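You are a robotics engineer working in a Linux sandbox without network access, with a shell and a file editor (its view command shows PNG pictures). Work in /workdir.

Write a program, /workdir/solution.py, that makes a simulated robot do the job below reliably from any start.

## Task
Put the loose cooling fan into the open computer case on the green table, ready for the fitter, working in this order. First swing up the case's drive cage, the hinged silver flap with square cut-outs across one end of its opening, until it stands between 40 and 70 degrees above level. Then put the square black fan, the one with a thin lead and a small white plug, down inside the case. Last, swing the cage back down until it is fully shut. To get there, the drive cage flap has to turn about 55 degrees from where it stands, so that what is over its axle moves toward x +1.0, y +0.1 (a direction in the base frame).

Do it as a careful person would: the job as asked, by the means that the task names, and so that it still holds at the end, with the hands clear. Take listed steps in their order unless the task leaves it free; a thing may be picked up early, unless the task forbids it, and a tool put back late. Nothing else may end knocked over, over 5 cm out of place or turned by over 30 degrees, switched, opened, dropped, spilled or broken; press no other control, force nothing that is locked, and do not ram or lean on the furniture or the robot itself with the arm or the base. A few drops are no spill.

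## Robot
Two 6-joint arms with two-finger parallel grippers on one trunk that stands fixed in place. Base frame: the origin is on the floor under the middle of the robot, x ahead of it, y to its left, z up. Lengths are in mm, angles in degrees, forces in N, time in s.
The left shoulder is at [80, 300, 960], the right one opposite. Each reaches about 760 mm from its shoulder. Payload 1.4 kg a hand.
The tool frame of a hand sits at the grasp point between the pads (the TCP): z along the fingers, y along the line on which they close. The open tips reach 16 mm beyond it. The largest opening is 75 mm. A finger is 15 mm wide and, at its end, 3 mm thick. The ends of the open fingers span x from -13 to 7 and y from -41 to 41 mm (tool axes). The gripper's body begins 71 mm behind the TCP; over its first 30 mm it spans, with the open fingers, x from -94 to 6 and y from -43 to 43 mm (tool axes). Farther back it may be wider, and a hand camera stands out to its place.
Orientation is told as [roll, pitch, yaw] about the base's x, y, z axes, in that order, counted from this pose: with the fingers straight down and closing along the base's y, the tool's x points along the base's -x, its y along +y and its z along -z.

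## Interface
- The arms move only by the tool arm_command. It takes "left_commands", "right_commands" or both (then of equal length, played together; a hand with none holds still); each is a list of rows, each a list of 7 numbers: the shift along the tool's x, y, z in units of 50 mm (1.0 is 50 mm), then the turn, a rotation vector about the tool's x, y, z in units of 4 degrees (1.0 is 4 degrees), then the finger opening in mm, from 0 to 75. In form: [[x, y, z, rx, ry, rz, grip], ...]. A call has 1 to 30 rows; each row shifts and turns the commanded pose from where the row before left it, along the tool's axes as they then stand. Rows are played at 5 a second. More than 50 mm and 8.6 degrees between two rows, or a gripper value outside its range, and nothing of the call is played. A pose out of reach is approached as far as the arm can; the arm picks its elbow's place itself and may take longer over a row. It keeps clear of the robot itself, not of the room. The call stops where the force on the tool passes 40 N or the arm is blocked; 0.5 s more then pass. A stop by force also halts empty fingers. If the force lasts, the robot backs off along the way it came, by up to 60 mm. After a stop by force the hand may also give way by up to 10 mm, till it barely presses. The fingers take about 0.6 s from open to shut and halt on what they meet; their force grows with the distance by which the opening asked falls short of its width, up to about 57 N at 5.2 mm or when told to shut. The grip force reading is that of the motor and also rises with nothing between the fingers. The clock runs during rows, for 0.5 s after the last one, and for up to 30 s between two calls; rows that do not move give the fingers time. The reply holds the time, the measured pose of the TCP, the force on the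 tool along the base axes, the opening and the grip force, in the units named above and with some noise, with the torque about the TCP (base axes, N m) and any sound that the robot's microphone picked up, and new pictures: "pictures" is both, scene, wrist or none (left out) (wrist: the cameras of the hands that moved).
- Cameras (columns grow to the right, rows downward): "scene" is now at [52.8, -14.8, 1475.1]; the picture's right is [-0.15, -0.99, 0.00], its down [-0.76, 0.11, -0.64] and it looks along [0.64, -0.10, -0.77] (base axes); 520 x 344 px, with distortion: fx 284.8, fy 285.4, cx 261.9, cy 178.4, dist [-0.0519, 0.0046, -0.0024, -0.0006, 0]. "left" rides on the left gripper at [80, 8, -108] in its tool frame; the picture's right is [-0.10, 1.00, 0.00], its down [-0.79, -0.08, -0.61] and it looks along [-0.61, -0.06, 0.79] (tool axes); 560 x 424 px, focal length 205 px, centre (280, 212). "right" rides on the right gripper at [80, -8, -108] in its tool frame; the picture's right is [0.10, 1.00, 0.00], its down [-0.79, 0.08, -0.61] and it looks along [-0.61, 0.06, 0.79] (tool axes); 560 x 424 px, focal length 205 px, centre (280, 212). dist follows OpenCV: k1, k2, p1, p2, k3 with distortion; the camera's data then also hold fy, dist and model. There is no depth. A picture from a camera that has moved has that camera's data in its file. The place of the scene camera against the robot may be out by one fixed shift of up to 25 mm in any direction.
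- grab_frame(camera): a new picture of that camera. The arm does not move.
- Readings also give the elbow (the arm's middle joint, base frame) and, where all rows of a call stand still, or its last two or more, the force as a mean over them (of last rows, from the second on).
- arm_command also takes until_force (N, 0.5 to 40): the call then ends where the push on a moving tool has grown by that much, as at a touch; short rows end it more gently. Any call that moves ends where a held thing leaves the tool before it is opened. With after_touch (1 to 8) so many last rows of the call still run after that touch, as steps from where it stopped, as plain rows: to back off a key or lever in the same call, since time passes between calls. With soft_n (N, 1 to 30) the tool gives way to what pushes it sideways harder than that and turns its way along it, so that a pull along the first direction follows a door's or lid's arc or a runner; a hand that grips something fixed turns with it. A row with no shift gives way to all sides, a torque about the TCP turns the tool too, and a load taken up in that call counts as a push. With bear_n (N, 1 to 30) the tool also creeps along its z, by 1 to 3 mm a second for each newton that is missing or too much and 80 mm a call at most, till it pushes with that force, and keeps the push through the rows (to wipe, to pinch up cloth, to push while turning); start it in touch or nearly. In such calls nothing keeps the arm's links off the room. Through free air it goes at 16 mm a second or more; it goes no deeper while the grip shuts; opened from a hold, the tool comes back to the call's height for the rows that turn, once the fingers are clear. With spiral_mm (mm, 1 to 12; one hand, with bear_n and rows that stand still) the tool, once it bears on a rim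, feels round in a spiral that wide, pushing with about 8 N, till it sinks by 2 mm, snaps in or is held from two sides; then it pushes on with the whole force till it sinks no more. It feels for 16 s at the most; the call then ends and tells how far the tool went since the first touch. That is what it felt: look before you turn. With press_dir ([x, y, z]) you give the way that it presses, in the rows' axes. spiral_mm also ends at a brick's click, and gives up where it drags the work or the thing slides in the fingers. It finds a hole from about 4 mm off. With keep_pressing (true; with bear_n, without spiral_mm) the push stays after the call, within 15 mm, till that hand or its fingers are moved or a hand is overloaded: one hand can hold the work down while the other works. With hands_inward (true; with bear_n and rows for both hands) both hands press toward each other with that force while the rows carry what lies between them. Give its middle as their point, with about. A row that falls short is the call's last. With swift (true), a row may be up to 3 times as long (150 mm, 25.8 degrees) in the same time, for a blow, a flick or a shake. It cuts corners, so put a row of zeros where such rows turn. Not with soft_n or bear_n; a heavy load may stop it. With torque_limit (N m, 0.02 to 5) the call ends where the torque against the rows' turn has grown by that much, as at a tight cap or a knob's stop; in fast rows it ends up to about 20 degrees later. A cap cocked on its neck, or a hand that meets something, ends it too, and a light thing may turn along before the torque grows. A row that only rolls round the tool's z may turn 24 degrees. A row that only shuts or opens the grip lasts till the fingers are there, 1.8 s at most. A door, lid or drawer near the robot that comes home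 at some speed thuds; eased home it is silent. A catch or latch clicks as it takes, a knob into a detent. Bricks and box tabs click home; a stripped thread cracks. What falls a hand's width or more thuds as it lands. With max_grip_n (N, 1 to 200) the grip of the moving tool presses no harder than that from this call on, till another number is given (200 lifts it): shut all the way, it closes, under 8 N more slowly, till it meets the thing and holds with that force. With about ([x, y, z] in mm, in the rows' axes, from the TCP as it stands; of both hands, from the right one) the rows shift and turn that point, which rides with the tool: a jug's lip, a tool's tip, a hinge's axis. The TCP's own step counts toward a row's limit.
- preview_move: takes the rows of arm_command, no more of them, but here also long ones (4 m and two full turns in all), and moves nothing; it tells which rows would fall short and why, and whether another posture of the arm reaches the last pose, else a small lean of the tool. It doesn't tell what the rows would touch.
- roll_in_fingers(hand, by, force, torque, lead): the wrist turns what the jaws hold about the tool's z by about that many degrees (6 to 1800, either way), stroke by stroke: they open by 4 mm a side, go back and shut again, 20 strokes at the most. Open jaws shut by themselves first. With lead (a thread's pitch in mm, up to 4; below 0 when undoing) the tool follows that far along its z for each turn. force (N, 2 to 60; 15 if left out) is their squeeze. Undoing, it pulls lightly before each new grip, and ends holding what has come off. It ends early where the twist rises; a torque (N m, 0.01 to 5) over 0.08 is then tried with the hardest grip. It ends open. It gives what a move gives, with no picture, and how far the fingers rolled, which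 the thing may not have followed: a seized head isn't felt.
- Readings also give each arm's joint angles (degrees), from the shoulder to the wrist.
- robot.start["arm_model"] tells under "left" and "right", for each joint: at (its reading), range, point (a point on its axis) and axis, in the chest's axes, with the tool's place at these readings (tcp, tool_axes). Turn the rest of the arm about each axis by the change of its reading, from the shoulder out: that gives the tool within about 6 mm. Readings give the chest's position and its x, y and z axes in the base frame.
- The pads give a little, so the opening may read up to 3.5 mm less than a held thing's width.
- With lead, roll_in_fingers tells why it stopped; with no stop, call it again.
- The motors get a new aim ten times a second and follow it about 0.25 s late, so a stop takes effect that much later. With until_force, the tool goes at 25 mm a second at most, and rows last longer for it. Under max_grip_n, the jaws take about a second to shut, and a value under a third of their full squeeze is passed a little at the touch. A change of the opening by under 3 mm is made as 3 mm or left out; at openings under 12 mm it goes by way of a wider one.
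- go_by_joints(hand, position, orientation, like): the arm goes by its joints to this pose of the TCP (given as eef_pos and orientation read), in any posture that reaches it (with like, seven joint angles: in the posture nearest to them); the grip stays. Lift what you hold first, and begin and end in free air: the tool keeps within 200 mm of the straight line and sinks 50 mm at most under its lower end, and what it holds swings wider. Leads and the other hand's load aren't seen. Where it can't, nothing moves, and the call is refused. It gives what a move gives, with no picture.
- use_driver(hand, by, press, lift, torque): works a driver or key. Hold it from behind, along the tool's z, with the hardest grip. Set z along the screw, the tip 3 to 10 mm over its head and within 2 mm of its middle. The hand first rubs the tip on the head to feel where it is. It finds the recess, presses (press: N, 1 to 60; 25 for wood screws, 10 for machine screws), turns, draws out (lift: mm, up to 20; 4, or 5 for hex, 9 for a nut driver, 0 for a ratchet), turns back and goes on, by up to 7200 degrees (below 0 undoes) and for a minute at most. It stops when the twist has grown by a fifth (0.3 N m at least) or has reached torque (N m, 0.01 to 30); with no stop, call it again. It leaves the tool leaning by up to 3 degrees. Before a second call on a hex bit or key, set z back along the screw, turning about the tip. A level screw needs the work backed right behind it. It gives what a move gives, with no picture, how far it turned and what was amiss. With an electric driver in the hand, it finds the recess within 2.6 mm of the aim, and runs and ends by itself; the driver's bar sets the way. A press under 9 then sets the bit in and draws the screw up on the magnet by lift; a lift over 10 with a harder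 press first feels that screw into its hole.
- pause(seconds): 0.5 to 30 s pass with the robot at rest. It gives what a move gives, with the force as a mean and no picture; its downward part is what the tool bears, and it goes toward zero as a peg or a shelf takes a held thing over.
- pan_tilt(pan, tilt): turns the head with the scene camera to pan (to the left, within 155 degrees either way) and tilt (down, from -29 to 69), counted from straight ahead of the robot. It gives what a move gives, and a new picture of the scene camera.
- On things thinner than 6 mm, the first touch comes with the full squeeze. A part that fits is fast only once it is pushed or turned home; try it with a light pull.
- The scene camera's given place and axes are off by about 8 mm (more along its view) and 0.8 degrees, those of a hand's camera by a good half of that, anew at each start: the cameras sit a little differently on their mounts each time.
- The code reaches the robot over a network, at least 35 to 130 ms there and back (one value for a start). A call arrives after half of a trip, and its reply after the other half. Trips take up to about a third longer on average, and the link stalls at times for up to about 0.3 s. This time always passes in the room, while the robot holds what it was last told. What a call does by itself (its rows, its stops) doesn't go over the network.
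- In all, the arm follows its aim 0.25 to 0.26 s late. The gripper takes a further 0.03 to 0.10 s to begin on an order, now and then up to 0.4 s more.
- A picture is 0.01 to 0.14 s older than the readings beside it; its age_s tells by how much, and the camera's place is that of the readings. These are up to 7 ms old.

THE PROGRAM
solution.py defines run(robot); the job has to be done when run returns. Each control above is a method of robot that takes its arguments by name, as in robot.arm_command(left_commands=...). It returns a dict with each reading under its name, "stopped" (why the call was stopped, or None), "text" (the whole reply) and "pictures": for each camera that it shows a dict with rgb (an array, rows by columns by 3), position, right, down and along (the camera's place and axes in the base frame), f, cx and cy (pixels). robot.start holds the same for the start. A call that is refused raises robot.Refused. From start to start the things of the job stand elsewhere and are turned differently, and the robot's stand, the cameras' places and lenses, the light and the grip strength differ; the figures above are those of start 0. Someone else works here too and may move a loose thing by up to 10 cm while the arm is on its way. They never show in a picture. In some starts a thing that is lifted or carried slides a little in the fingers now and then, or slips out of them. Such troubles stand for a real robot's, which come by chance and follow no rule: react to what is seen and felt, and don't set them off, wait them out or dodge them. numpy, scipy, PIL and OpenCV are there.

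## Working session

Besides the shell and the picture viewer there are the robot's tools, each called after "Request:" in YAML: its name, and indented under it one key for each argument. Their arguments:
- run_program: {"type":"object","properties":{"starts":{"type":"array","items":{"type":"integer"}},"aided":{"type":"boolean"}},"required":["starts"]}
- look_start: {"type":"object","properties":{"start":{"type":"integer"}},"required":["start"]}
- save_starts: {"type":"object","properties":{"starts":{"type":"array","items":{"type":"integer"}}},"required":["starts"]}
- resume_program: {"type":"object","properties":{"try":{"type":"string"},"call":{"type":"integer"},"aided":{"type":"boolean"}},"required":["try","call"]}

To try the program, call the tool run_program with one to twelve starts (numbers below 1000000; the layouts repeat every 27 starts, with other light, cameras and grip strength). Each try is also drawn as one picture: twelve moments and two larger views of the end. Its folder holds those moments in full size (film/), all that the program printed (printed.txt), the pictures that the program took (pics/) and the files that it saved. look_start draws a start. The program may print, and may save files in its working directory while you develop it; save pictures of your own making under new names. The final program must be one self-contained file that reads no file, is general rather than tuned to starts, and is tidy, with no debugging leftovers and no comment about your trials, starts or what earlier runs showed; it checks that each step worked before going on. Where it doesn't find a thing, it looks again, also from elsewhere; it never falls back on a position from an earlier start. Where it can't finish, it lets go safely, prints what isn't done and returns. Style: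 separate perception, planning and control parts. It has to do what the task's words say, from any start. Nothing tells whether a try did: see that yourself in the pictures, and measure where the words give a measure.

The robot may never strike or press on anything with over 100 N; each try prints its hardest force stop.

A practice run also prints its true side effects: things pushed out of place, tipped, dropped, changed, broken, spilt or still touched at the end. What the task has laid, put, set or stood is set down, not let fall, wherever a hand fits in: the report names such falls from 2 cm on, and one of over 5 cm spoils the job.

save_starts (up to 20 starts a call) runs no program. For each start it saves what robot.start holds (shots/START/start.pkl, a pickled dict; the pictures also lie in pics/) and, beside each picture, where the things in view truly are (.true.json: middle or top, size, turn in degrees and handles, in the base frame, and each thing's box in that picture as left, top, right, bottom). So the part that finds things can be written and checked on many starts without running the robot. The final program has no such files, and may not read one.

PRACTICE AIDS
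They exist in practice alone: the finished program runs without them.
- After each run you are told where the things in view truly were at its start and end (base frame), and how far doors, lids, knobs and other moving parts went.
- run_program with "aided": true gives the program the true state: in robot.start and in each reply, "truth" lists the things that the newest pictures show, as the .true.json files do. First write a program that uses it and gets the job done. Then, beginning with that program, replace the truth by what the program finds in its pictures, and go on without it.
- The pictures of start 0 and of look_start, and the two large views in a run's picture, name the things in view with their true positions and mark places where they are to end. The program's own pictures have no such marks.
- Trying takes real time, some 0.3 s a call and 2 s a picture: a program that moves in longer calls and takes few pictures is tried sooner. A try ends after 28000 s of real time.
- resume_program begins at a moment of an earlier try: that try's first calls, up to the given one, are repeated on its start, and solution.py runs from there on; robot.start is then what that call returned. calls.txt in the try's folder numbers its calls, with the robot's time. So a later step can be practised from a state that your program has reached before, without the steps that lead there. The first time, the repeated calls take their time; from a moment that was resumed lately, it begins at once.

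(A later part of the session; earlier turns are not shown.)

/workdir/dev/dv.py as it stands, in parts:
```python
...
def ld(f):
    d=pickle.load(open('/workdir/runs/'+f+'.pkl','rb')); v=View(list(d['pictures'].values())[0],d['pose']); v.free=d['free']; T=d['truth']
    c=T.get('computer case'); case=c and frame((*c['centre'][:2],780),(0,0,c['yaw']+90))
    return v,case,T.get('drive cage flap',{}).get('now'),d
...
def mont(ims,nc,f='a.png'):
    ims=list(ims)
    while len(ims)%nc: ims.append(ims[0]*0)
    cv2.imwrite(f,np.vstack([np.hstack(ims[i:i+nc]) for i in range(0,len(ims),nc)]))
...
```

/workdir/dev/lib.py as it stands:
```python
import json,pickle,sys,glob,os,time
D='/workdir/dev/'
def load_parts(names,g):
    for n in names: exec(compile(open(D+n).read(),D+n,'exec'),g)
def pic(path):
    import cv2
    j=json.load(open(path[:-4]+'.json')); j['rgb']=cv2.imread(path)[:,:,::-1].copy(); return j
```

```bash
cd /workdir/dev; cat p3.py p4.py p5.py
```

```text
def flap_wire(angle, spacing):
    """The edges that show of the flap when it is lifted by the angle, in the case's frame."""
    return Wire.from_lines(FLAP_LINES if angle < 20 else RAISED_FLAP_LINES, spacing).moved(flap_pose(angle))


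def case_wire(angle, spacing):
    """The case's edges, and the flap's if its angle is known."""
    wire = Wire.from_lines(CASE_LINES, spacing)
    return wire if angle is None else wire + flap_wire(angle, spacing)


def spot_case(view, angle):
    """Seeks the case all over the table."""
    grid = lattice(range(330, 950, 14), range(-600, 601, 14), [TABLE_HEIGHT], [0], [0], range(-36, 37, 6))
    poses = frames(grid[:, :3], grid[:, 3:])
    scores = contrast_scores(view, case_wire(angle, 30), poses, 2.5)
    fits = []
    for _ in range(3):
        pose = poses[scores.argmax()]
        prior = Prior(pose, pose @ frame((0, 0, RIM_HEIGHT)), (12, 12, 15), (1, 1, 3))
        fits.append(search(view, case_wire(angle, 8), prior, blurs=(2.5, 1.5), count=2000, kept=6))
        scores[np.linalg.norm(poses[:, :3, 3] - pose[:3, 3], axis=1) < 30] = -np.inf
    return max(fits, key=lambda fit: fit.merit)


def fit_case(view, case, angle, shift):
    """Fits the case in a hand camera's view; the camera may be off by about this shift and a few degrees."""
    return search(view, case_wire(angle, 6), Prior(case, frame(view.pose[:3, 3]), shift, 3), count=6000, kept=20)


def measure_flap(view, case):
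    """The flap's angle and the share of its edges that the view bears out."""
    fits = {angle: judge(view, flap_wire(angle, 5), case) for angle in np.arange(-1, 96, 0.5)}
    angle = max(fits, key=lambda angle: fits[angle].merit)
    return max(angle, 0), fits[angle].share


def spot_fans(view, height):
    """Places on the green table where something dark of the fan's size lies, the likeliest first."""
    cell = 4
    grid = np.stack(np.meshgrid(np.arange(200, 950, cell), np.arange(-750, 750, cell), indexing="ij"), -1)
    points = np.dstack([grid, np.full(grid.shape[:2], height + 18)])
    pixels = view.project(points)
    shown = view.shows(pixels) & (carry(inverse(view.pose), points)[..., 2] > 20)
    red, green, blue = np.moveaxis(view.sample(cv2.blur(view.rgb, (3, 3)).astype(np.float32), pixels), -1, 0)
    table = shown & (green > 1.15 * red + 3) & (np.abs(blue - green) < 0.25 * green)
    if table.sum() < 200:
        return []
    light = np.percentile(green[table], 70)
    table &= green > 0.5 * light
    dark = shown & ~table & (np.maximum(red, blue) < 0.65 * light)
    radius = cell * np.hypot(*np.mgrid[-20:21, -20:21])
    disc, ring = radius < 38, (radius > 62) & (radius < 80)

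    def share(mask, area):
        return cv2.filter2D(mask.astype(np.float32), -1, (area / area.sum()).astype(np.float32))

    scores = share(dark, disc) / np.maximum(share(shown, disc), 0.75)
    scores *= share(table, ring) / np.maximum(share(shown, ring), 0.5)
    spots = []
    while len(spots) < 3 and scores.max() > 0.35:
        best = grid[np.unravel_index(scores.argmax(), scores.shape)]
        if DEBUG: print('   spot', best, scores.max().round(2))
        spots.append(frame((*best, TABLE_HEIGHT)))
        scores[np.linalg.norm(grid - best, axis=-1) < 70] = 0
    return spots


def fit_fan(view, near, shift, yaw):
    """Fits the fan's edges near a pose, which may be off by about this shift and yaw."""
    return search(view, Wire.from_lines(FAN_LINES, 3), Prior(near, near, shift, (2.5, 2.5, yaw)))


def fit_fingers(view, opening):
    """Fits the fingers' outline in a view whose pose is given in the tool frame."""
    wire = Wire.from_lines(finger_lines(opening), 2)
    return search(view, wire, Prior(np.eye(4), view.pose, (4, 4, 6), 0.4), blurs=(4, 2.5, 1.5), kept=8)


# ----------------------------------------------------------------------------------------------
# Planning
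# ----------------------------------------------------------------------------------------------

def tool_poses(positions, headings, tilts, roll):
    """Tool poses whose fingers lean from straight down by the tilt toward the heading."""
    leaning = frames((0, 0, 0), np.outer(tilts, (0, -1, 0))) @ FINGERS_DOWN @ turn_z(roll)
    return frames(positions, np.outer(headings, (0, 0, 1))) @ leaning


def tool_pose(position, heading, tilt, roll):
    return tool_poses(position, [heading], [tilt], roll)[0]


class Kinematics:
    """An arm as heading, three link pitches in its plane, and the tool's side lean and roll.

    The trim is the turn from the tool's pose by the joints' readings to its pose as found by sight.
    """

    def __init__(self, start, side):
        model = start["arm_model"][side]
        chest = frame(start["chest position"])
        chest[:3, :3] = np.array(start["chest axes"]).T
        points, axes = carry(chest, model["point"]), np.array(model["axis"]) @ chest[:3, :3].T
        tool = chest @ frame(model["tcp"])
        tool[:3, :3] = chest[:3, :3] @ np.array(model["tool_axes"]).T
        wrist = points[5] + axes[5] * ((points[6] - points[5]) @ axes[5])
        self.trim = np.eye(4)
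        self.wrist_in_tool = carry(inverse(tool), wrist)
        self.root = np.array([*points[0][:2], points[1][2]])
        self.lengths = np.linalg.norm(np.diff([self.root, *points[[1, 3, 4]], wrist], axis=0), axis=1)
        used = [0, 1, 3, 4, 5, 6]
        limits = np.array(model["range"])[used] - np.array(model["at"])[used, None]
        limits[0] = np.sort(limits[0] * np.sign(axes[0][2]))
        self.limits = limits + self.joints(tool[None])[0][:, None]
        self.limits[2, 0] = 15

    def joints(self, poses):
        """Joint angles for tool poses; a pose beyond the stretched arm gives an elbow angle below zero."""
        poses = poses @ inverse(self.trim)
        wrist = poses[:, :3, :3] @ self.wrist_in_tool + poses[:, :3, 3] - self.root
        heading = np.arctan2(wrist[:, 1], wrist[:, 0])
        ahead = np.stack([np.cos(heading), np.sin(heading), 0 * heading], axis=1)
        left = np.cross((0, 0, 1), ahead)
        fingers = poses[:, :3, 2]
        pitch = np.pi - np.arctan2((fingers * ahead).sum(axis=1), -fingers[:, 2])
        lean = np.arcsin(np.clip((fingers * left).sum(axis=1), -1, 1))
        below = ahead * np.cos(pitch)[:, None] - np.outer(np.sin(pitch), (0, 0, 1))
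        roll = np.arctan2(-(below * poses[:, :3, 1]).sum(axis=1), (below * poses[:, :3, 0]).sum(axis=1))
        offset, upper, fore, hand = self.lengths
        out = np.hypot(wrist[:, 0], wrist[:, 1]) - offset - hand * np.sin(pitch)
        up = wrist[:, 2] - hand * np.cos(pitch)
        cosine = (out ** 2 + up ** 2 - upper ** 2 - fore ** 2) / (2 * upper * fore)
        bend = np.arccos(np.clip(cosine, -1, 1))
        shoulder = np.arctan2(out, up) - np.arctan2(fore * np.sin(bend), upper + fore * np.cos(bend))
        elbow = bend - np.sqrt(2 * np.maximum(cosine - 1, 0))
        return np.degrees(np.stack([heading, shoulder, elbow, pitch - shoulder - bend, lean, roll], axis=1))

    def links(self, joints):
        """Elbow, end of the forearm and wrist for rows of joint angles."""
        angles = np.radians(joints)
        pitches = np.hstack([np.full((len(joints), 1), np.pi / 2), np.cumsum(angles[:, 1:4], axis=1)])
        out = np.cumsum(self.lengths * np.sin(pitches), axis=1)
        up = np.cumsum(self.lengths * np.cos(pitches), axis=1)
        points = np.stack([out * np.cos(angles[:, :1]), out * np.sin(angles[:, :1]), up], axis=-1)
        return self.root + points[:, 1:]

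    def pose(self, joints):
        wrist = self.links(joints[None])[0, -1]
        turned = turn_z(joints[0]) @ turn_y(joints[1:4].sum()) @ turn_x(-joints[4]) @ turn_z(joints[5])
        return frame(wrist) @ turned @ frame(-self.wrist_in_tool) @ self.trim

    def slack(self, joints):
        """Degrees left to the nearest joint limit."""
        return np.minimum(joints - self.limits[:, 0], self.limits[:, 1] - joints).min(axis=1)

    def sweep(self, start, goal, arch=0):
        """Tool poses from one pose to another with the joints moving evenly and the shoulder arching up."""
        first, last = self.joints(np.array([start, goal]))
        shares = np.linspace(0, 1, int((np.abs(last - first).max() + 2 * arch) / 6) + 2)[1:-1]
        lift = np.array([0, arch, 0, 0, 0, 0])
        return [self.pose(first + (last - first) * s - lift * np.sin(np.pi * s)) for s in shares] + [goal]

    def balls(self, poses, held):
        """Balls that fill forearm and wrist, and those given in the tool frame, at each tool pose."""
        elbow, bend, wrist = np.moveaxis(self.links(self.joints(poses)), 1, 0)
        left = unit(np.cross((0, 0, 1), wrist - self.root))
        ahead = np.cross(unit(wrist - bend), left)
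        arm = [elbow + share * (bend - elbow) for share in (0.4, 0.6, 0.8, 1)] + [wrist + 70 * ahead]
        hand = held[:, :3] @ np.swapaxes(poses[:, :3, :3], 1, 2) + poses[:, None, :3, 3]
        return np.concatenate([hand, np.stack(arm, axis=1)], axis=1), np.append(held[:, 3], [42] * len(arm))


def clearances(balls, solids):
    """For each solid, a pose and a box, and each set of balls, the least distance between them."""
    centres, radii = balls
    points = centres.reshape(-1, 3).T.astype(np.float32)
    least = []
    for pose, box in solids:
        low, high = np.array(box[0::2]), np.array(box[1::2])
        back = inverse(pose @ frame((low + high) / 2)).astype(np.float32)
        beyond = np.abs(back[:3, :3] @ points + back[:3, 3:]) - np.float32((high - low) / 2)[:, None]
        distance = np.sqrt((np.maximum(beyond, 0) ** 2).sum(axis=0)) + np.minimum(beyond.max(axis=0), 0)
        least.append((distance.reshape(centres.shape[:2]) - radii).min(axis=1))
    return np.array(least)




UNFIT = 1000
OPEN_ANGLE = 55


def case_solids(case, angle=None):
    """The case with its parts and, if an angle is given, its flap lifted by that much."""
    flap = [] if angle is None else [(case @ flap_pose(angle), box) for box in FLAP_BOXES]
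    return [(case, box) for box in CASE_WALLS + CASE_PARTS] + flap


def table_solid(pose):
    """The table under a thing that stands on it."""
    return upright(pose), (-900, 900, -900, 900, -60, 0)


def strain(arm, poses, held, solids, room=25):
    """A cost for poses near a joint limit or a solid; UNFIT or more where they can't be taken."""
    slack = arm.slack(arm.joints(poses))
    costs = np.maximum(10 - slack, 0) ** 2 / 10 + np.where(slack < 1, 3 * UNFIT, 0)
    free = slack > -10
    distances = clearances(arm.balls(poses[free], held), solids)
    costs[free] += (20 * np.maximum(1 - distances / room, 0) ** 2).sum(axis=0) + UNFIT * (distances.min(axis=0) < 4)
    return costs


def optimise(cost_of, low, high, count=6000):
    """The values within the bounds that cost least, and their cost; cost_of takes rows of values."""
    chance = np.random.default_rng(0)
    low, high = np.array(low, float), np.array(high, float)
    values = chance.uniform(low, high, (count, len(low)))
    for spread in (0.1, 0.06, 0.03, 0.015):
        best = values[np.argsort(cost_of(values))[:20]]
        varied = np.repeat(best, count // 80, axis=0)
        values = np.vstack([best, np.clip(varied + spread * (high - low) * chance.normal(size=varied.shape), low, high)])
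    costs = cost_of(values)
    return values[costs.argmin()], costs.min()


def way_across(arm, start, goal, held, solids):
    """A way through free air, arched as much as the solids call for."""
    ways = {arch: arm.sweep(start, goal, arch) for arch in (0, 6, 12, 20, 30)}
    return ways[min(ways, key=lambda arch: strain(arm, np.array(ways[arch]), held, solids, 50).mean() + arch / 10)]


def plan_peek(arm, spot, solids):
    """A tool pose from which the hand's camera sees a spot on the table well, and its cost."""
    bearing = np.degrees(np.arctan2(*(spot[:3, 3] - arm.root)[1::-1]))
    liked, leeway = np.array([30, 0, 120, 0, 15]), np.array([15, 25, 25, 15, 20])

    def poses_at(values):
        turned = tool_poses(spot[:3, 3], bearing + values[:, 3], values[:, 4], 0)
        return turned @ frames(-values[:, :3], (0, 0, 0))

    def cost_of(values):
        habit = (((values - liked) / leeway) ** 2).sum(axis=1)
        return habit + strain(arm, poses_at(values), hand_balls(75), solids, room=60)

    values, cost = optimise(cost_of, (0, -60, 100, -40, 0), (70, 60, 220, 40, 70), count=2000)
    return poses_at(values[None])[0], cost


@dataclass
class Stroke:
    """A way to work the flap: the tool's touch point stays at a contact point (x, z) of the flap's section.

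    Its style is the place along the edge, within span, the tool's heading, and its tilt when shut and when open.
    """
    opening: float
    touch: tuple
    contact: tuple
    span: tuple

    def poses(self, case, styles, angle):
        along, heading, low, high = np.atleast_2d(styles).T
        points = np.column_stack(np.broadcast_arrays(self.contact[0], along, self.contact[1]))
        tilt = low + (high - low) * np.clip(angle / OPEN_ANGLE, 0, 1)
        return case @ tool_poses(carry(flap_pose(angle), points), heading, tilt, 90) @ frame(-np.array(self.touch))

    def angle_at(self, case, tool):
        """The flap's angle at which its contact point would lie by the tool's touch point."""
        x, _, z = carry(inverse(case @ HINGE) @ tool, self.touch)
        return np.degrees(np.arctan2(z, -x) - np.arctan2(self.contact[1] - HINGE[2, 3], HINGE[0, 3] - self.contact[0]))

    def plan(self, arm, case, angles):
        """The style that suits the arm best at these angles."""
        balls, solids = hand_balls(self.opening), case_solids(case)

        def cost_of(styles):
            habit = (((styles - (np.mean(self.span), 0, 60, 68)) / (np.ptp(self.span) / 2, 10, 6, 8)) ** 2).sum(axis=1)
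            return habit + sum(strain(arm, self.poses(case, styles, angle), balls, solids) for angle in angles)

        return optimise(cost_of, (self.span[0], -30, 48, 50), (self.span[1], 30, 72, 90), count=2000)[0]


# The lower of the open fingers goes in between the tray's walls; shut fingers lie over the edge.
LIFTING = Stroke(opening=64, touch=(0, -32, 16), contact=(42, 153), span=(24, 38))
LOWERING = Stroke(opening=0, touch=(0, -7, -9), contact=(22, 158), span=(-90, 55))


def pinch(wall, flip, lean):
    """The tool's pose in the fan's frame for pinching the top of a wall, leaning along that wall."""
    pose = FINGERS_DOWN @ turn_z(flip) @ turn_y(lean)
    tips = carry(pose, FINGERTIP)
    lowest = tips[tips[:, 2].argmin()]
    middle = tips.mean(axis=0) + min(1, abs(lean) / 20) * (lowest - tips.mean(axis=0))
    return turn_z(wall) @ shifted(pose, (-middle[0], -FAN_WALL, ROTOR_TOP - lowest[2]))


def loaded_balls(grasp):
    """The balls of the hand and of the fan that it holds."""
    fan = np.column_stack([carry(inverse(grasp), FAN_BALLS[:, :3]), FAN_BALLS[:, 3]])
    return np.vstack([hand_balls(FAN_OPENING), fan])


def plan_placement(arm, case, angle, grasp):
    """The tool's pose that sets the fan on the board beside the cooler, as level as can be, and its cost."""
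    held, solids = loaded_balls(grasp), case_solids(case, angle)

    def fans_at(values):
        fans = frames((0, 0, 0), values[:, 2:5] * (1, 1, 0)) @ frames((0, 0, 0), values[:, 2:5] * (0, 0, 1))
        depth = -((box_corners(FAN_BOX) - FAN_MIDDLE) @ fans[:, 2, :3].T).min(axis=0)
        fans[:, :3, 3] = np.column_stack([values[:, :2], BOARD_HEIGHT + depth]) - fans[:, :3, :3] @ FAN_MIDDLE
        return case @ fans, depth - FAN_MIDDLE[2]

    def cost_of(values):
        fans, sink = fans_at(values)
        return strain(arm, fans @ grasp, held, solids) + sink ** 2 / 60

    values, cost = optimise(cost_of, (-95, -135, -55, -55, -180), (0, -95, 55, 55, 180), count=20000)
    return fans_at(values[None])[0][0] @ grasp, cost


def plan_grasp(arm, fan, case, angle):
    """The pinch that serves best both to take the fan up and to set it into the case; None if none does."""
    solids, costs = case_solids(case, angle) + [table_solid(fan)], {}
    for flip, lean in itertools.product((0,), range(-45, 6, 10)):
        for wall in range(0, 360, 90):
            pose = fan @ pinch(wall, flip, lean)
            costs[wall, flip, lean] = strain(arm, np.array([pose, shifted(pose, (0, 0, 40))]), hand_balls(40), solids).sum()
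        wall = min(range(0, 360, 90), key=lambda wall: costs[wall, flip, lean])
        extra = plan_placement(arm, case, angle, pinch(0, flip, lean))[1] + (lean / 12) ** 2
        for wall in range(0, 360, 90):
            costs[wall, flip, lean] += extra
    best = min(costs, key=costs.get)
    if DEBUG: print('grasp', best, round(costs[best]))
    return pinch(*best) if costs[best] < UNFIT else None


def way_up(arm, start, grasp, solids, rise, wish=None):
    """A clear way on which the fan rises from the tool's start pose, and its cost.

    On each level the fan may step aside and the hand may tip outward; wish gives a cost for the fan's places.
    """
    steps, tips = np.arange(-90, 91, 15), np.arange(0, 76, 5)
    shape = len(steps), len(steps), len(tips)
    grid = lattice(steps, steps, tips)
    middle = carry(start @ inverse(grasp), FAN_MIDDLE)
    outward = unit(np.cross(middle - arm.root, (0, 0, 1)))
    level_poses = frames(middle + grid * (1, 1, 0), np.outer(grid[:, 2], outward)) @ shifted(start, -middle)
    levels = np.linspace(0, rise, round(rise / 20) + 1)
    totals = [np.where(grid.any(axis=1), np.inf, 0).reshape(shape)]
    sidestep = -0.3 * np.abs(np.mgrid[-1:2, -1:2, -1:2]).sum(axis=0)
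    for level in levels[1:]:
        total = ndimage.grey_erosion(totals[-1], structure=sidestep, mode="constant", cval=np.inf).ravel()
        open_cells = total < total.min() + UNFIT
        poses = frame((0, 0, level)) @ level_poses[open_cells]
        total[open_cells] += strain(arm, poses, loaded_balls(grasp), solids, room=30)
        total[~open_cells] = np.inf
        if wish:
            total += wish(middle + grid * (1, 1, 0) + (0, 0, level))
        totals.append(total.reshape(shape))
    cells = [np.array(np.unravel_index(totals[-1].argmin(), shape))]
    for total in totals[-2::-1]:
        near = np.clip(cells[-1] + lattice(*[(0, -1, 1)] * 3).astype(int), 0, np.array(shape) - 1)
        cells.append(near[np.argmin(total[tuple(near.T)] + 0.3 * np.abs(near - cells[-1]).sum(axis=1))])
    way = [shifted(level_poses[np.ravel_multi_index(cell, shape)], (0, 0, level)) for cell, level in zip(cells[::-1], levels)]
    return way, totals[-1].min()


def way_in(arm, case, angle, grasp, height):
    """The tool's way from where the fan is at this height over the table down to the board, and its cost."""
    placement, _ = plan_placement(arm, case, angle, grasp)

    def wish(places):
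        x, y, z = carry(inverse(case), places).T
        return (z > RIM_HEIGHT + 50) * (np.maximum(-70 - x, 0) ** 2 + np.maximum(-65 - y, 0) ** 2) / 200

    rise = case[2, 3] + height - carry(placement @ inverse(grasp), FAN_MIDDLE)[2]
    way, cost = way_up(arm, placement, grasp, case_solids(case, angle), rise, wish)
    return way[::-1], cost
```

```bash
cd /workdir/dev; cat p6.py dbg.py p7.py; cat mk.sh mock.py mockpatch.py dv.py
```

```text
# ----------------------------------------------------------------------------------------------
# Control
# ----------------------------------------------------------------------------------------------

class Hand:
    """Moves one hand by absolute poses and keeps its latest readings: pose is where it is, aim where it is told to be."""

    def __init__(self, robot, side):
        self.robot, self.side = robot, side
        self.arm = Kinematics(robot.start, side)
        self.read(robot.start)
        self.aim, self.grip = self.pose, 75.0
        self.stated_mount = inverse(self.pose) @ View.stated_pose(robot.start["pictures"][side])
        self.mount, self.mount_share = self.stated_mount, 0.55

    def read(self, reply):
        self.reply = reply
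        roll, pitch, yaw = reply[self.side + "_orientation"]
        turned = turn_z(yaw) @ turn_y(pitch) @ turn_x(roll) @ FINGERS_DOWN
        self.pose = frame(reply[self.side + "_eef_pos"]) @ turned @ self.arm.trim
        self.opening = reply[self.side + "_gripper_width"]

    def set_trim(self, trim):
        change = inverse(self.arm.trim) @ trim
        self.arm.trim, self.pose, self.aim = trim, self.pose @ change, self.aim @ change

    def align(self, seen, known):
        """Trims the readings so that a thing seen is turned as it is known to be; gives its pose then."""
        thing = inverse(self.pose) @ seen
        self.set_trim(self.arm.trim @ frame(turn=rotation_vector(inverse(self.pose) @ known @ inverse(thing))))
        return self.pose @ thing

    def play(self, rows, **options):
        """Plays rows in as many calls as needed; false if the robot stopped them."""
        for first in range(0, len(rows), 30):
            commands = {self.side + "_commands": [[float(x) for x in row] for row in rows[first:first + 30]]}
            self.read(self.robot.arm_command(**commands, **options))
            if DEBUG: note_reply(self)
            if self.reply["stopped"]:
                if DEBUG: print('STOPPED', self.side, self.reply["stopped"], self.reply[self.side + '_force'])
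                self.aim = self.pose
                return False
        return True

    def move(self, way, stride=35, grip=None, **options):
        """Leads the commanded pose through the poses of the way, stride mm a row at the most."""
        self.grip = self.grip if grip is None else grip
        rows = []
        for goal in way:
            start = self.aim
            distance, angle = gap(start, goal)
            count = int(max(distance / stride, angle / min(8, 0.4 * stride))) + 1
            for i in range(count):
                pose = blend(start, goal, (i + 1) / count)
                step = self.arm.trim @ inverse(self.aim) @ pose @ inverse(self.arm.trim)
                rows.append([*step[:3, 3] / 50, *rotation_vector(step) / 4, self.grip])
                self.aim = pose
        return self.play(rows, **options)

    def wait(self, rows=1, grip=None, **options):
        self.grip = self.grip if grip is None else grip
        return self.play([[0] * 6 + [self.grip]] * rows, **options)

    def follow(self, way, stride, leash=45, gains=(1, 1, 1, 1, 1, 1)):
        """Goes from pose to pose, making up for the tool's trailing; false if something holds it back.

        The gains tell how much of the trailing is made up for, along and about the tool's axes.
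        """
        for goal in way:
            lag = inverse(self.pose) @ self.aim
            lead = frame(lag[:3, 3] * gains[:3], rotation_vector(lag) * gains[3:])
            if not self.move([goal @ lead], stride) or gap(self.pose, self.aim)[0] > leash:
                return False
        return True

    def settle(self, goal, within=1.5, stride=15):
        """Corrects the command until the readings are at the goal; false if something holds it back."""
        for _ in range(4):
            if max(gap(self.pose, goal)) > within and not self.follow([goal], stride):
                return False
        return True

    def travel(self, goal, solids, held=None, stride=35, grip=None):
        """Goes through free air to the goal; false if it was stopped."""
        held = hand_balls(75) if held is None else held
        return self.move(way_across(self.arm, self.aim, goal, held, solids), stride, grip)

    def look(self, grasp=None):
        """A view from the hand's camera, with the hand and a fan in its grasp masked."""
        self.wait(pictures="wrist")
        view = View(self.reply["pictures"][self.side], self.pose @ self.mount)
        for hull in hand_hulls(self.opening):
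            view.cover(carry(self.pose, hull))
        if grasp is not None:
            view.cover(carry(self.pose @ inverse(grasp), box_corners(FAN_BOX)), 8)
        if DEBUG: note_view(self, view)
        return view

    def calibrate(self):
        """Finds how the camera sits on the hand from the fingers' outline, unless that is known well."""
        if self.mount_share < 0.85:
            self.wait(pictures="wrist")
            fit = fit_fingers(View(self.reply["pictures"][self.side], self.stated_mount), self.opening)
            if DEBUG: print('calib', self.side, round(fit.share, 2), fit.pose[:3, 3].round(1))
            if fit.share > self.mount_share:
                self.mount, self.mount_share = inverse(fit.pose) @ self.stated_mount, fit.share




import pickle
np.set_printoptions(suppress=True, linewidth=200)
def tr(rep): return {t['name']: t for t in rep.get('truth', [])}
def keep(name, x): pickle.dump(x, open(name + '.pkl', 'wb'))
def st(h, tag='', goal=None):
    T = tr(h.reply); g = h.aim if goal is None else goal
    f = T.get('case fan', {})
    print(tag, h.reply['clock'], 'p', h.pose[:3, 3].round(1), 'err', (h.pose[:3, 3] - g[:3, 3]).round(1), rotation_vector(h.pose @ inverse(g)).round(1), 'F', h.reply[h.side + '_force'], 'w', h.opening, h.reply[h.side + '_grip_force'],
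          '| fan', f.get('centre'), f.get('yaw'), f.get('tilt'), 'rotor', T.get('fan rotor', {}).get('now'), 'flap', T.get('drive cage flap', {}).get('now'), h.reply['stopped'] or '')
def true_fan(T): f = T['case fan']; return frame((*f['centre'][:2], f['foot_top_z'][1] - 25), (0, 0, f['yaw']))
def true_case(T): f = T['computer case']; return frame((*f['centre'][:2], 780), (0, 0, f['yaw'] + 90))
def go(h, goal, **k):
    assert h.arm.slack(h.arm.joints(goal[None]))[0] > 0, h.arm.joints(goal[None])
    return h.move(h.arm.sweep(h.aim, goal), **k)
DEBUG = True
_log = open("log.txt", "w"); _print = print
def print(*a, **k): _print(*a, file=_log, flush=True)
_views = []
def note_view(h, view):
    _views.append(1); keep('v%02d' % len(_views), dict(pictures={h.side: h.reply['pictures'][h.side]}, pose=view.pose, free=view.free, tool=h.pose, truth=tr(h.reply), opening=h.opening))
def note_scene(reply, view):
    _views.append(1); keep('v%02d' % len(_views), dict(pictures={'scene': reply['pictures']['scene']}, pose=view.pose, free=view.free, truth=tr(reply)))
def ps(P): return f"{P[:3, 3].round(1)}{rotation_vector(P).round(1)}"
def flap_now(h): return tr(h.reply).get('drive cage flap', {}).get('now')
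def note_reply(h):
    t = h.reply['text']
    for w in ('thud', 'click', 'sound', 'short', 'reach'):
        for line in t.split('\n'):
            if w in line.lower(): print('  TEXT', h.reply['clock'], line[:160])
def fan_truth(h):
    T = tr(h.reply); f = T.get('case fan'); p = T.get('fan plug')
    return (f"true {f['centre']} y{f['yaw']} t{f['tilt']}" if f else '') + (f" plug {p['centre']}" if p else '')
_case = []
def held_truth(job, grasp):
    h = job.right; T = tr(h.reply); f = T.get('case fan'); p = T.get('fan plug'); F = inverse(job.case) @ h.pose @ inverse(grasp)
    if 'computer case' in T: _case[:] = [true_case(T)]
    s = f"fan {carry(F, FAN_MIDDLE).round()} t{np.degrees(np.arccos(F[2, 2])):.0f}"
    if f and _case: s += f" true {carry(inverse(_case[0]), f['centre']).round()} t{f['tilt']}"
    if p and _case: s += f" plug {carry(inverse(_case[0]), p['centre']).round()}"
    return s
class Unfinished(Exception):
    """A step of the job can't be done."""


PARKED = {"left": tool_pose((280, 470, 1050), 30, 20, 0), "right": tool_pose((350, -450, 1000), -25, 10, 0)}
SURVEY_POSES = [tool_pose((-110, -10, 270), -10, 45, 90), tool_pose((-120, 10, 300), -15, 50, 90)]
HEAD_POSES = [(0, 50), (-20, 47), (20, 47)]
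ACROSS_EDGE = (0, 1, 1, 1, 0, 0)
GOOD_FIT = 0.6


class Job:
    """The steps of the job, with what is known of the case and its flap."""

    def __init__(self, robot):
        self.robot = robot
        self.left, self.right = Hand(robot, "left"), Hand(robot, "right")
        self.case, self.angle = None, 0

    @property
    def solids(self):
        case = [] if self.case is None else case_solids(self.case, self.angle)
        return case + [table_solid(frame((0, 0, TABLE_HEIGHT)))]

    def park(self, hand):
        hand.set_trim(np.eye(4))
        hand.travel(PARKED[hand.side], self.solids, grip=75)

    def clear_view(self):
        """Raises both hands straight up, out of whatever they are in, and takes them aside."""
        for hand in (self.left, self.right):
            hand.move([shifted(hand.pose, (0, 0, 115))], 20)
            hand.calibrate()
            self.park(hand)
            hand.calibrate()

    # Finding things

    def overviews(self):
        """Views of the scene camera that show the case, with its pose in them, from one head pose after another."""
        for pan, tilt in HEAD_POSES:
            reply = self.robot.pan_tilt(pan=pan, tilt=tilt)
            view = View(reply["pictures"]["scene"])
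            fit = spot_case(view, self.angle)
            if DEBUG: note_scene(reply, view); print('scene', len(_views), round(fit.share, 2), ps(fit.pose))
            if fit.share > GOOD_FIT:
                yield view, upright(fit.pose)

    def find_case(self):
        for _, self.case in self.overviews():
            return
        raise Unfinished("the computer case is not to be seen")

    def sight_case(self, hand, angle, shift, grasp=None):
        """Corrects the case's place and the hand's trim by a look; gives the view, or None if it tells nothing."""
        view = hand.look(grasp)
        fit = fit_case(view, self.case, angle, shift)
        if DEBUG: print('  case fit', len(_views), round(fit.share, 2), fit.shown)
        if fit.share < GOOD_FIT or fit.shown < 70:
            return None
        self.case = hand.align(fit.pose, self.case)
        view.pose = hand.pose @ hand.mount
        if DEBUG: print('     trim', rotation_vector(hand.arm.trim).round(1), ps(self.case))
        return view

    def survey(self):
        """Measures the case's place and the flap's angle with the left hand's camera."""
        for pose in SURVEY_POSES * 2:
            self.left.set_trim(np.eye(4))
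            self.left.travel(self.case @ pose, self.solids, grip=0)
            view = self.sight_case(self.left, None, 18)
            if view:
                angle, share = measure_flap(view, self.case)
                if DEBUG: print('flap', angle, round(share, 2), 'true', flap_now(self.left))
                if share > 0.55:
                    self.angle = angle
                    return
            self.park(self.left)
            self.find_case()
        raise Unfinished("the drive cage can't be made out")

    def find_fan(self):
        """The fan's pose on the table, spotted from above and then looked at closely; None if it isn't there."""
        hand = self.right
        self.park(hand)
        for overview, case in self.overviews():
            overview.cover(carry(case, box_corners(CASE_BOX)), 1)
            for spot in spot_fans(overview, case[2, 3]):
                pose, cost = plan_peek(hand.arm, spot, self.solids)
                if cost < UNFIT and hand.travel(pose, self.solids):
                    view = hand.look()
                    view.cover(carry(self.case, box_corners(CASE_BOX)), 1)
                    for near in spot_fans(view, TABLE_HEIGHT) + [spot]:
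                        fit = fit_fan(view, near, 12, 30)
                        if DEBUG: print('  fan fit', len(_views), round(fit.share, 2), fit.shown, ps(fit.pose), fan_truth(hand))
                        if fit.share > GOOD_FIT and fit.shown > 100:
                            return fit.pose
            self.park(hand)
        return None

    # Working the flap

    def drive(self, stroke, style, goal, leash):
        """Leads the left hand along the flap's arc, a few degrees at a time, to the goal or till it is held."""
        hand, holds = self.left, 0
        sense = np.sign(goal - stroke.angle_at(self.case, hand.pose))
        for _ in range(45):
            angle = stroke.angle_at(self.case, hand.pose)
            if DEBUG: print('   drive', round(angle, 1), ps(inverse(hand.pose) @ hand.aim))
            if sense * (goal - angle) < 2 or holds > 2:
                return
            ahead = stroke.poses(self.case, style, angle + np.clip(goal - angle, -5, 5))
            if not hand.follow(ahead, 6, leash, ACROSS_EDGE):
                holds += 1 if hand.reply["stopped"] else 3

    def lift_flap(self):
        hand, entry = self.left, self.angle - 17
        style = LIFTING.plan(hand.arm, self.case, (entry, self.angle, 30, OPEN_ANGLE + 5))

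        def before_edge(distance):
            return LIFTING.poses(self.case, style, entry)[0] @ frame((0, 0, -distance))

        hand.travel(before_edge(60), self.solids, grip=LIFTING.opening)
        if not self.sight_case(hand, self.angle, 6):
            return
        if hand.follow([before_edge(d) for d in (45, 45, 32, 22, 12, 0)], 8, 35, ACROSS_EDGE):
            self.drive(LIFTING, style, OPEN_ANGLE, leash=75)
            self.angle = max(self.angle, LIFTING.angle_at(self.case, hand.pose))
            self.drive(LIFTING, style, self.angle - 17, leash=75)
        hand.move([hand.pose @ frame((0, 0, -50))], 15)

    def lower_flap(self, goal):
        """Draws the flap down to about the goal; to shut it, it is eased home and pressed."""
        hand = self.left
        style = LOWERING.plan(hand.arm, self.case, np.linspace(goal, self.angle + 8, 4))
        over = shifted(LOWERING.poses(self.case, style, self.angle)[0], (0, 0, 30))
        hand.travel(over @ frame((0, 0, -65)), self.solids, grip=LOWERING.opening)
        if hand.follow([over @ frame((0, 0, -d)) for d in (55, 25, 0)], 12, 45, ACROSS_EDGE):
            if self.angle > 20:
                self.drive(LOWERING, style, max(goal + 6, 20), leash=75)
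            if goal == 0:
                self.drive(LOWERING, style, -20, leash=32)
        hand.move([shifted(hand.pose @ frame((0, 0, -25)), (0, 0, 40))], 15)

    def set_flap(self, goal, tolerance):
        """Turns the flap until it is seen to stand at the goal."""
        self.survey()
        for _ in range(4):
            if abs(self.angle - goal) > tolerance:
                if self.angle < goal:
                    self.lift_flap()
                else:
                    self.lower_flap(goal)
                self.survey()
        self.park(self.left)
        if abs(self.angle - goal) > tolerance:
            raise Unfinished(f"the drive cage stands at {self.angle:.0f} degrees instead of {goal}")

    # Moving the fan

    def holds_fan(self):
        return self.right.opening > 0.5

    def take_fan(self, fan, grasp):
        """Closes in on the fan by sight and pinches its wall; false if it has gone or isn't held."""
        hand = self.right
        hand.travel(shifted(fan @ grasp, (0, 0, 50)), self.solids, grip=40)
        for height, shift in ((40, 8), (20, 4)):
            hand.settle(shifted(fan @ grasp, (0, 0, height)))
            fit = fit_fan(hand.look(), fan, shift, 3)
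            if DEBUG: print('  fan fit', len(_views), round(fit.share, 2), fit.shown, ps(fit.pose), fan_truth(hand))
            if fit.share < 0.55:
                return False
            fan = fit.pose
        hand.wait(3, grip=FAN_OPENING)
        hand.settle(shifted(fan @ grasp, (0, 0, 6)))
        hand.move([shifted(hand.aim, (0, 0, -18))], 3)
        hand.wait(5, grip=0)
        if DEBUG: print('pinched', hand.opening)
        return self.holds_fan()

    def carry_fan(self, way, stride):
        """Follows the way as long as the fan is held and nothing holds the hand back."""
        return all(self.right.follow([pose], stride) and self.holds_fan() for pose in way)

    def bring_fan(self, grasp):
        """Lifts the fan till its lead hangs clear of the rim and takes it over the case; false if it is lost."""
        hand, height = self.right, RIM_HEIGHT + LEAD_HANG
        way, cost = way_up(hand.arm, hand.pose, grasp, self.solids, height - FAN_MIDDLE[2])
        if DEBUG: print('way up', round(cost))
        hand.move([shifted(hand.aim, (0, 0, 25))], 8)
        if not (self.holds_fan() and self.carry_fan(way[2::2] + way[-1:], 10)):
            return False
        way, cost = way_in(hand.arm, self.case, self.angle, grasp, height)
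        if DEBUG: print('way in', round(cost))
        across = way_across(hand.arm, hand.pose, way[0], loaded_balls(grasp), self.solids)
        return self.carry_fan(across[2::3] + across[-1:], 12)

    def lower_fan(self, grasp):
        """Lowers the fan onto the board, looking at the case on the way; gives the way back out."""
        hand, height = self.right, RIM_HEIGHT + LEAD_HANG
        hand.wait(10)
        while True:
            self.sight_case(hand, self.angle, 12, grasp)
            way, cost = way_in(hand.arm, self.case, self.angle, grasp, height)
            if DEBUG: print('way in', height, round(cost), held_truth(self, grasp))
            if height < RIM_HEIGHT + 60:
                break
            if not self.carry_fan(way[:4], 8):
                return way[3::-1]
            height = carry(inverse(self.case) @ way[3] @ inverse(grasp), FAN_MIDDLE)[2]
        for i, pose in enumerate([way[0]] + way):
            ok = self.carry_fan([pose], 6)
            if DEBUG: self.sight_debug(grasp, pose, ok)
            if not ok:
                return way[i::-1]
        hand.move([shifted(hand.aim, (0, 0, -8))], 3)
        if DEBUG: self.sight_debug(grasp, pose, ok)
        return way[::-1]

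    def sight_debug(self, grasp, pose, ok):
        hand = self.right; fit = fit_case(hand.look(grasp), self.case, self.angle, 6)
        print('  down', len(_views), ok, 'err', ps(shifted(hand.pose @ inverse(frame(turn=rotation_vector(pose))), -pose[:3, 3])), 'w', hand.opening, held_truth(self, grasp), 'fit', round(fit.share, 2), fit.shown, (inverse(fit.pose) @ hand.pose - inverse(self.case) @ hand.pose)[:3, 3].round())

    def put_fan_in(self):
        hand = self.right
        for _ in range(5):
            fan = self.find_fan()
            if fan is None:
                raise Unfinished("the fan is not to be seen")
            grasp = plan_grasp(hand.arm, upright(fan), self.case, self.angle)
            if grasp is None:
                raise Unfinished("the fan lies where the hand can't take it")
            if not (self.take_fan(fan, grasp) and self.bring_fan(grasp)):
                hand.move([shifted(hand.pose @ frame((0, 0, -30)), (0, 0, 30))], 15, grip=40)
                continue
            way_out = self.lower_fan(grasp)
            hand.wait(5, grip=FAN_OPENING)
            for pose in way_out[1:]:
                hand.follow([pose], 10)
                if DEBUG: hand.look(); print('out', len(_views), fan_truth(hand))
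            hand.move([shifted(hand.pose @ frame((0, 0, -50)), (0, 0, 30))], 15)
            if DEBUG: hand.look()
            self.park(hand)
            return
        raise Unfinished("the fan could not be held")


def run(robot):
    job = Job(robot)
    try:
        job.clear_view()
        job.find_case()
        job.set_flap(OPEN_ANGLE, tolerance=10)
        job.put_fan_in()
        job.set_flap(0, tolerance=1)
    except Unfinished as problem:
        print("Not done:", problem)
#!/bin/bash
cd /workdir/dev; cat "$@" > ../solution.py
# offline smoke test: perfect arm, static pictures
import sys,pickle,json,copy,os,numpy as np,time
from scipy.spatial.transform import Rotation as Ro
def load(s):
    g={}; os.makedirs('/tmp/mock',exist_ok=True); os.chdir('/tmp/mock'); exec(compile(open('/workdir/solution.py').read(),'/workdir/solution.py','exec'),g); return g
class Mock:
    class Refused(Exception): pass
    def __init__(m,s,g):
        m.g=g; m.start=pickle.load(open(f'/workdir/shots/{s}/start.pkl','rb')); T={}
        for c in ['scene','right','left']:
            for t in json.load(open(f'/workdir/shots/{s}/pics/000_{c}.true.json'))['things']: T.setdefault(t['name'],t)
        m.start['truth']=list(T.values()); m.T=T; m.P={}; m.w={'left':75,'right':75}; m.n=0; m.clock=0; m.K={}; m.worst=99; m.pics=0
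        for side in m.w:
            r,p,y=m.start[side+'_orientation']; m.P[side]=g['frame'](m.start[side+'_eef_pos'])@g['turn_z'](y)@g['turn_y'](p)@g['turn_x'](r)@g['FINGERS_DOWN']; m.K[side]=g['Kinematics'](m.start,side)
    def reply(m):
        r=dict(m.start); r['stopped']=None; r['clock']=m.clock; m.n+=1
        for side,P in m.P.items():
            r[side+'_eef_pos']=P[:3,3].tolist(); r[side+'_orientation']=Ro.from_matrix((P@m.g['inverse'](m.g['FINGERS_DOWN']))[:3,:3]).as_euler('xyz',degrees=True).tolist(); r[side+'_gripper_width']=max(m.w[side],1.4 if side=='right' else 0)
        return r
    def arm_command(m,left_commands=None,right_commands=None,**k):
        m.pics+=k.get('pictures','none')!='none'
        for side,rows in (('left',left_commands),('right',right_commands)):
            for row in rows or []:
                row=np.array(row); assert len(rows)<=30 and np.linalg.norm(row[:3])<=1 and np.linalg.norm(row[3:6])*4<=8.6 and 0<=row[6]<=75,row
                m.P[side]=m.P[side]@m.g['frame'](row[:3]*50,row[3:6]*4); m.w[side]=row[6]; m.clock+=0.2
                K=m.K[side]; m.worst=min(m.worst,K.slack(K.joints(m.P[side][None]))[0])
        m.clock+=0.5; return m.reply()
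    def grab_frame(m,camera): m.pics+=1; return m.reply()
    def pan_tilt(m,pan,tilt): m.pics+=1; return m.reply()
    def pause(m,seconds): m.clock+=seconds; return m.reply()
if __name__=='__main__':
  for s in sys.argv[1:]:
    g=load(s); m=Mock(s,g); t=time.time()
    if os.path.exists('/workdir/dev/mockpatch.py'): exec(open('/workdir/dev/mockpatch.py').read(),dict(g=g,m=m,np=np))
    g['run'](m); print(s,'calls',m.n,'pics',m.pics,'clock %.0f'%m.clock,'worst slack %.1f'%m.worst,'cpu %.0f'%(time.time()-t))
g['fit_case']=lambda view,case,angle,shift: g['Fit'](case,100,110)
T=m.T; C=g['true_case'](T); F=g['true_fan'](T)
g['spot_case']=lambda view,angle: g['Fit'](C,100,110)
g['spot_fans']=lambda view,h: [F]
g['fit_fan']=lambda view,near,s,y: g['Fit'](near,140,150)
seq=[0,55,55,0,0,0]
g['measure_flap']=lambda view,case: (seq.pop(0),0.9)
from lib import *
DEBUG=False
load_parts(['p0.py','p1.py','p2.py','p3.py','p4.py','p5.py'],globals())
np.set_printoptions(suppress=True,precision=1,linewidth=200)
def ld(f):
    d=pickle.load(open('/workdir/runs/'+f+'.pkl','rb')); v=View(list(d['pictures'].values())[0],d['pose']); v.free=d['free']; T=d['truth']
    c=T.get('computer case'); case=c and frame((*c['centre'][:2],780),(0,0,c['yaw']+90))
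    return v,case,T.get('drive cage flap',{}).get('now'),d
def draw(v,wire,pose,k=2,im=None):
    if im is None: im=cv2.resize(v.rgb[:,:,::-1],None,fx=k,fy=k,interpolation=cv2.INTER_CUBIC)
    px,_=v.outline(wire,pose); n,fo,st,sh=find_edges(v,wire,pose,2)
    for p,s,f_,h in zip(px,st,fo,sh):
        if h: cv2.circle(im,tuple(np.round((p+0.5)*k-0.5).astype(int)),1 if k<2 else 2,(0,255,0) if s>0.5 and abs(f_)<1.2 else (0,0,255),-1)
    return im
def mont(ims,nc,f='a.png'):
    ims=list(ims)
    while len(ims)%nc: ims.append(ims[0]*0)
    cv2.imwrite(f,np.vstack([np.hstack(ims[i:i+nc]) for i in range(0,len(ims),nc)]))
def ps(P): return f"{P[:3, 3].round(1)}{rotation_vector(P).round(1)}"
```

```bash
cd /workdir/runs; ls 015_start15; grep -v "drive\|calib" 015_start15/log.txt | cut -c1-220
```

```text
calls.txt
film
film.png
log.txt
pics
printed.txt
solution.py
v01.pkl
v02.pkl
v03.pkl
v04.pkl
v05.pkl
v06.pkl
v07.pkl
v08.pkl
v09.pkl
v10.pkl
v11.pkl
v12.pkl
v13.pkl
v14.pkl
v15.pkl
v16.pkl
v17.pkl
v18.pkl
v19.pkl
v20.pkl
v21.pkl
v22.pkl
v23.pkl
v24.pkl
v25.pkl
v26.pkl
v27.pkl
v28.pkl
v29.pkl
v30.pkl
scene 1 0.82 [651.   65.8 768.9][-0.3 -0.  -0.1]
  case fit 2 0.76 174
     trim [-1.3 -2.7  0.8] [638.5  77.9 787.8][ 0.   0.  -0.1]
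flap 0 0.67 true -0.0
  case fit 3 0.85 255
     trim [ 0.3 -2.5  1.8] [633.5  80.  781.8][ 0.  -0.  -0.1]
  case fit 4 0.79 187
     trim [ 0.8 -1.7  1.7] [635.   80.7 780.6][-0.  -0.  -0.1]
flap 57.5 0.8 true 57.5
scene 5 0.78 [650.4  65.7 770.4][-0.3 -0.1  0. ]
   spot [ 500 -226] 0.99
   spot [ 740 -578] 0.92
   spot [ 720 -750] 0.49
   spot [ 496 -214] 0.97
   spot [ 728 -554] 0.88
   spot [ 820 -410] 0.44
  fan fit 6 0.84 192 [ 490.4 -215.   777.6][ -1.8  -0.4 -59.4] true [490.0, -212.0, 792.0] y120.0 t0 plug [520.0, -304.0, 783.0]
grasp (0, 0, -5) 9
  fan fit 7 0.78 177 [ 488.9 -214.2  776.9][ -1.9  -0.1 -59.4] true [490.0, -212.0, 792.0] y120.0 t0 plug [520.0, -304.0, 783.0]
  fan fit 8 0.82 168 [ 488.4 -211.9  777.2][ -1.8   0.  -58.9] true [490.0, -212.0, 792.0] y120.0 t0 plug [520.0, -304.0, 783.0]
pinched 1.6
way up 6
way in 25
  case fit 9 0.83 198
     trim [ 0.  -0.9 -0.2] [641.3  81.5 781. ][-0.  -0.  -0.1]
way in 350 24 fan [-69. -64. 347.] t67 true [-64. -63. 345.] t68 plug [-69. -16. 113.]
  case fit 10 0.94 207
     trim [-0.7 -1.4 -0.2] [639.   81.2 782.1][-0.  -0.  -0.1]
way in 290.3053605585209 24 fan [-61. -62. 289.] t64 true [-60. -60. 287.] t65 plug [-62.  -6.  81.]
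  case fit 11 0.89 225
     trim [-0.7 -1.4 -0.3] [639.1  81.5 782.9][ 0.  -0.  -0.1]
way in 230.752076996392 23 fan [-73. -63. 232.] t54 true [-72. -62. 231.] t55 plug [-59.  -1.  78.]
  case fit 12 0.86 178
     trim [-0.6 -1.3  0.1] [638.2  83.4 783.3][-0.  -0.  -0.1]
way in 170.7196758887299 22 fan [-62. -65. 171.] t44 true [-61. -63. 170.] t45 plug [-59.  -1.  77.]
  down 13 True err [  1.5   2.1 -13. ][-0.4  1.  -0.4] w 1.6 fan [-91. -92. 158.] t38 true [-91. -89. 157.] t39 fit 0.85 227 [-1. -0. -0.]
  down 14 True err [ 0.2 -0.1 -0.7][-0.2  0.2 -0.1] w 1.6 fan [-92. -94. 170.] t38 true [-92. -91. 169.] t40 fit 0.87 227 [-1. -0. -0.]
  down 15 True err [-1.  -1.3  1. ][ 0.1 -0.1 -0.1] w 1.6 fan [-93. -95. 152.] t39 true [-93. -93. 151.] t40 fit 0.83 228 [-1. -0. -0.]
  down 16 True err [-0.7  0.5 11.8][ 0.7 -1.1  0.2] w 1.6 fan [-92. -92. 142.] t35 true [-91. -91. 142.] t36 fit 0.84 216 [-1. -1. -0.]
  down 17 True err [3.2 1.7 5.6][ 0.8 -0.8 -0. ] w 1.6 fan [-103. -106.  116.] t30 true [-103. -105.  116.] t31 fit 0.81 181 [-0. -1.  0.]
  down 18 True err [-2.3 -0.6 -3.8][-0.3  0.6 -0. ] w 1.6 fan [ -95. -124.   88.] t24 true [ -94. -123.   87.] t25 fit 0.76 133 [-0. -1. -1.]
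  down 19 True err [ -1.   -1.1 -14.4][-0.8  1.5 -0. ] w 1.6 fan [ -79. -125.   57.] t27 true [ -78. -124.   57.] t29 fit 0.67 85 [ 1. -1. -4.]
  down 20 True err [ 2.5  0.6 13.6][ 0.7 -1.4 -0. ] w 1.6 fan [ -74. -122.   64.] t26 true [ -73. -122.   64.] t28 fit 0.69 88 [ 1. -3. -3.]
  down 21 True err [2.7 1.2 8.9][ 0.8 -1.6 -0.1] w 1.6 fan [ -73. -122.   60.] t26 true [ -72. -121.   60.] t27 fit 0.78 84 [ 1.  1. -2.]
out 22 true [565.0, -31.0, 825.0] y-90.0 t28
out 23 true [565.0, -31.0, 825.0] y-90.0 t28
out 24 true [565.0, -31.0, 825.0] y-90.0 t28
out 25 true [565.0, -31.0, 825.0] y-90.0 t28 plug [551.0, 54.0, 858.0]
out 26 true [565.0, -31.0, 825.0] y-90.0 t28 plug [551.0, 54.0, 858.0]
out 27 true [565.0, -31.0, 825.0] y-90.0 t28 plug [551.0, 54.0, 858.0]
  case fit 29 0.79 189
     trim [ 0.6 -1.8  1.7] [635.6  81.3 780.4][-0.  -0.  -0.1]
flap 56.5 0.82 true 56.6
  TEXT 250.5 heard: thud
  case fit 30 0.81 186
     trim [ 0.6 -1.7  1.7] [635.2  80.8 780.6][-0.   0.  -0.1]
flap 0.0 0.9 true -0.0
```

View /workdir/runs/015_start15/film.png

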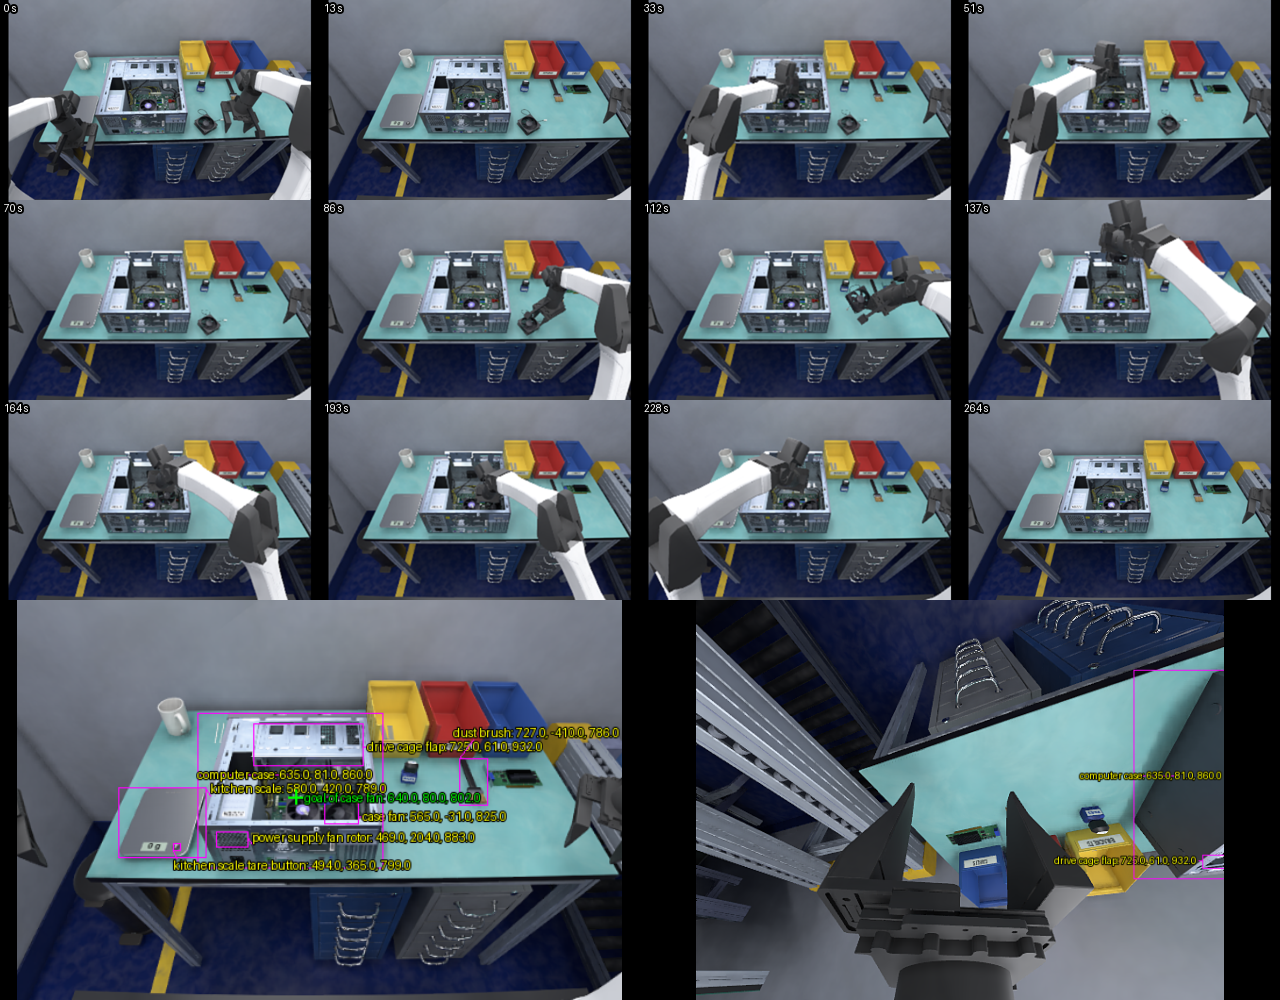

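```bash
cd /workdir/dev; cat > e10.py <<'E'
from dv import *
import sys
r=sys.argv[1]
ims=[]
for i in sys.argv[2:]:
    v,case,fl,d=ld(f'{r}/v{int(i):02d}')
    im=v.rgb[:,:,::-1].copy(); im=cv2.resize(im,(560,424))
    im=(255*(im/255.)**0.7).astype(np.uint8)
    cv2.putText(im,i,(5,20),0,0.7,(0,255,255),2)
    ims.append(im)
mont(ims,3)
E
python3 e10.py 015_start15 19 21 23 24 25 26 27 28 30
```

```text
(no output)
```

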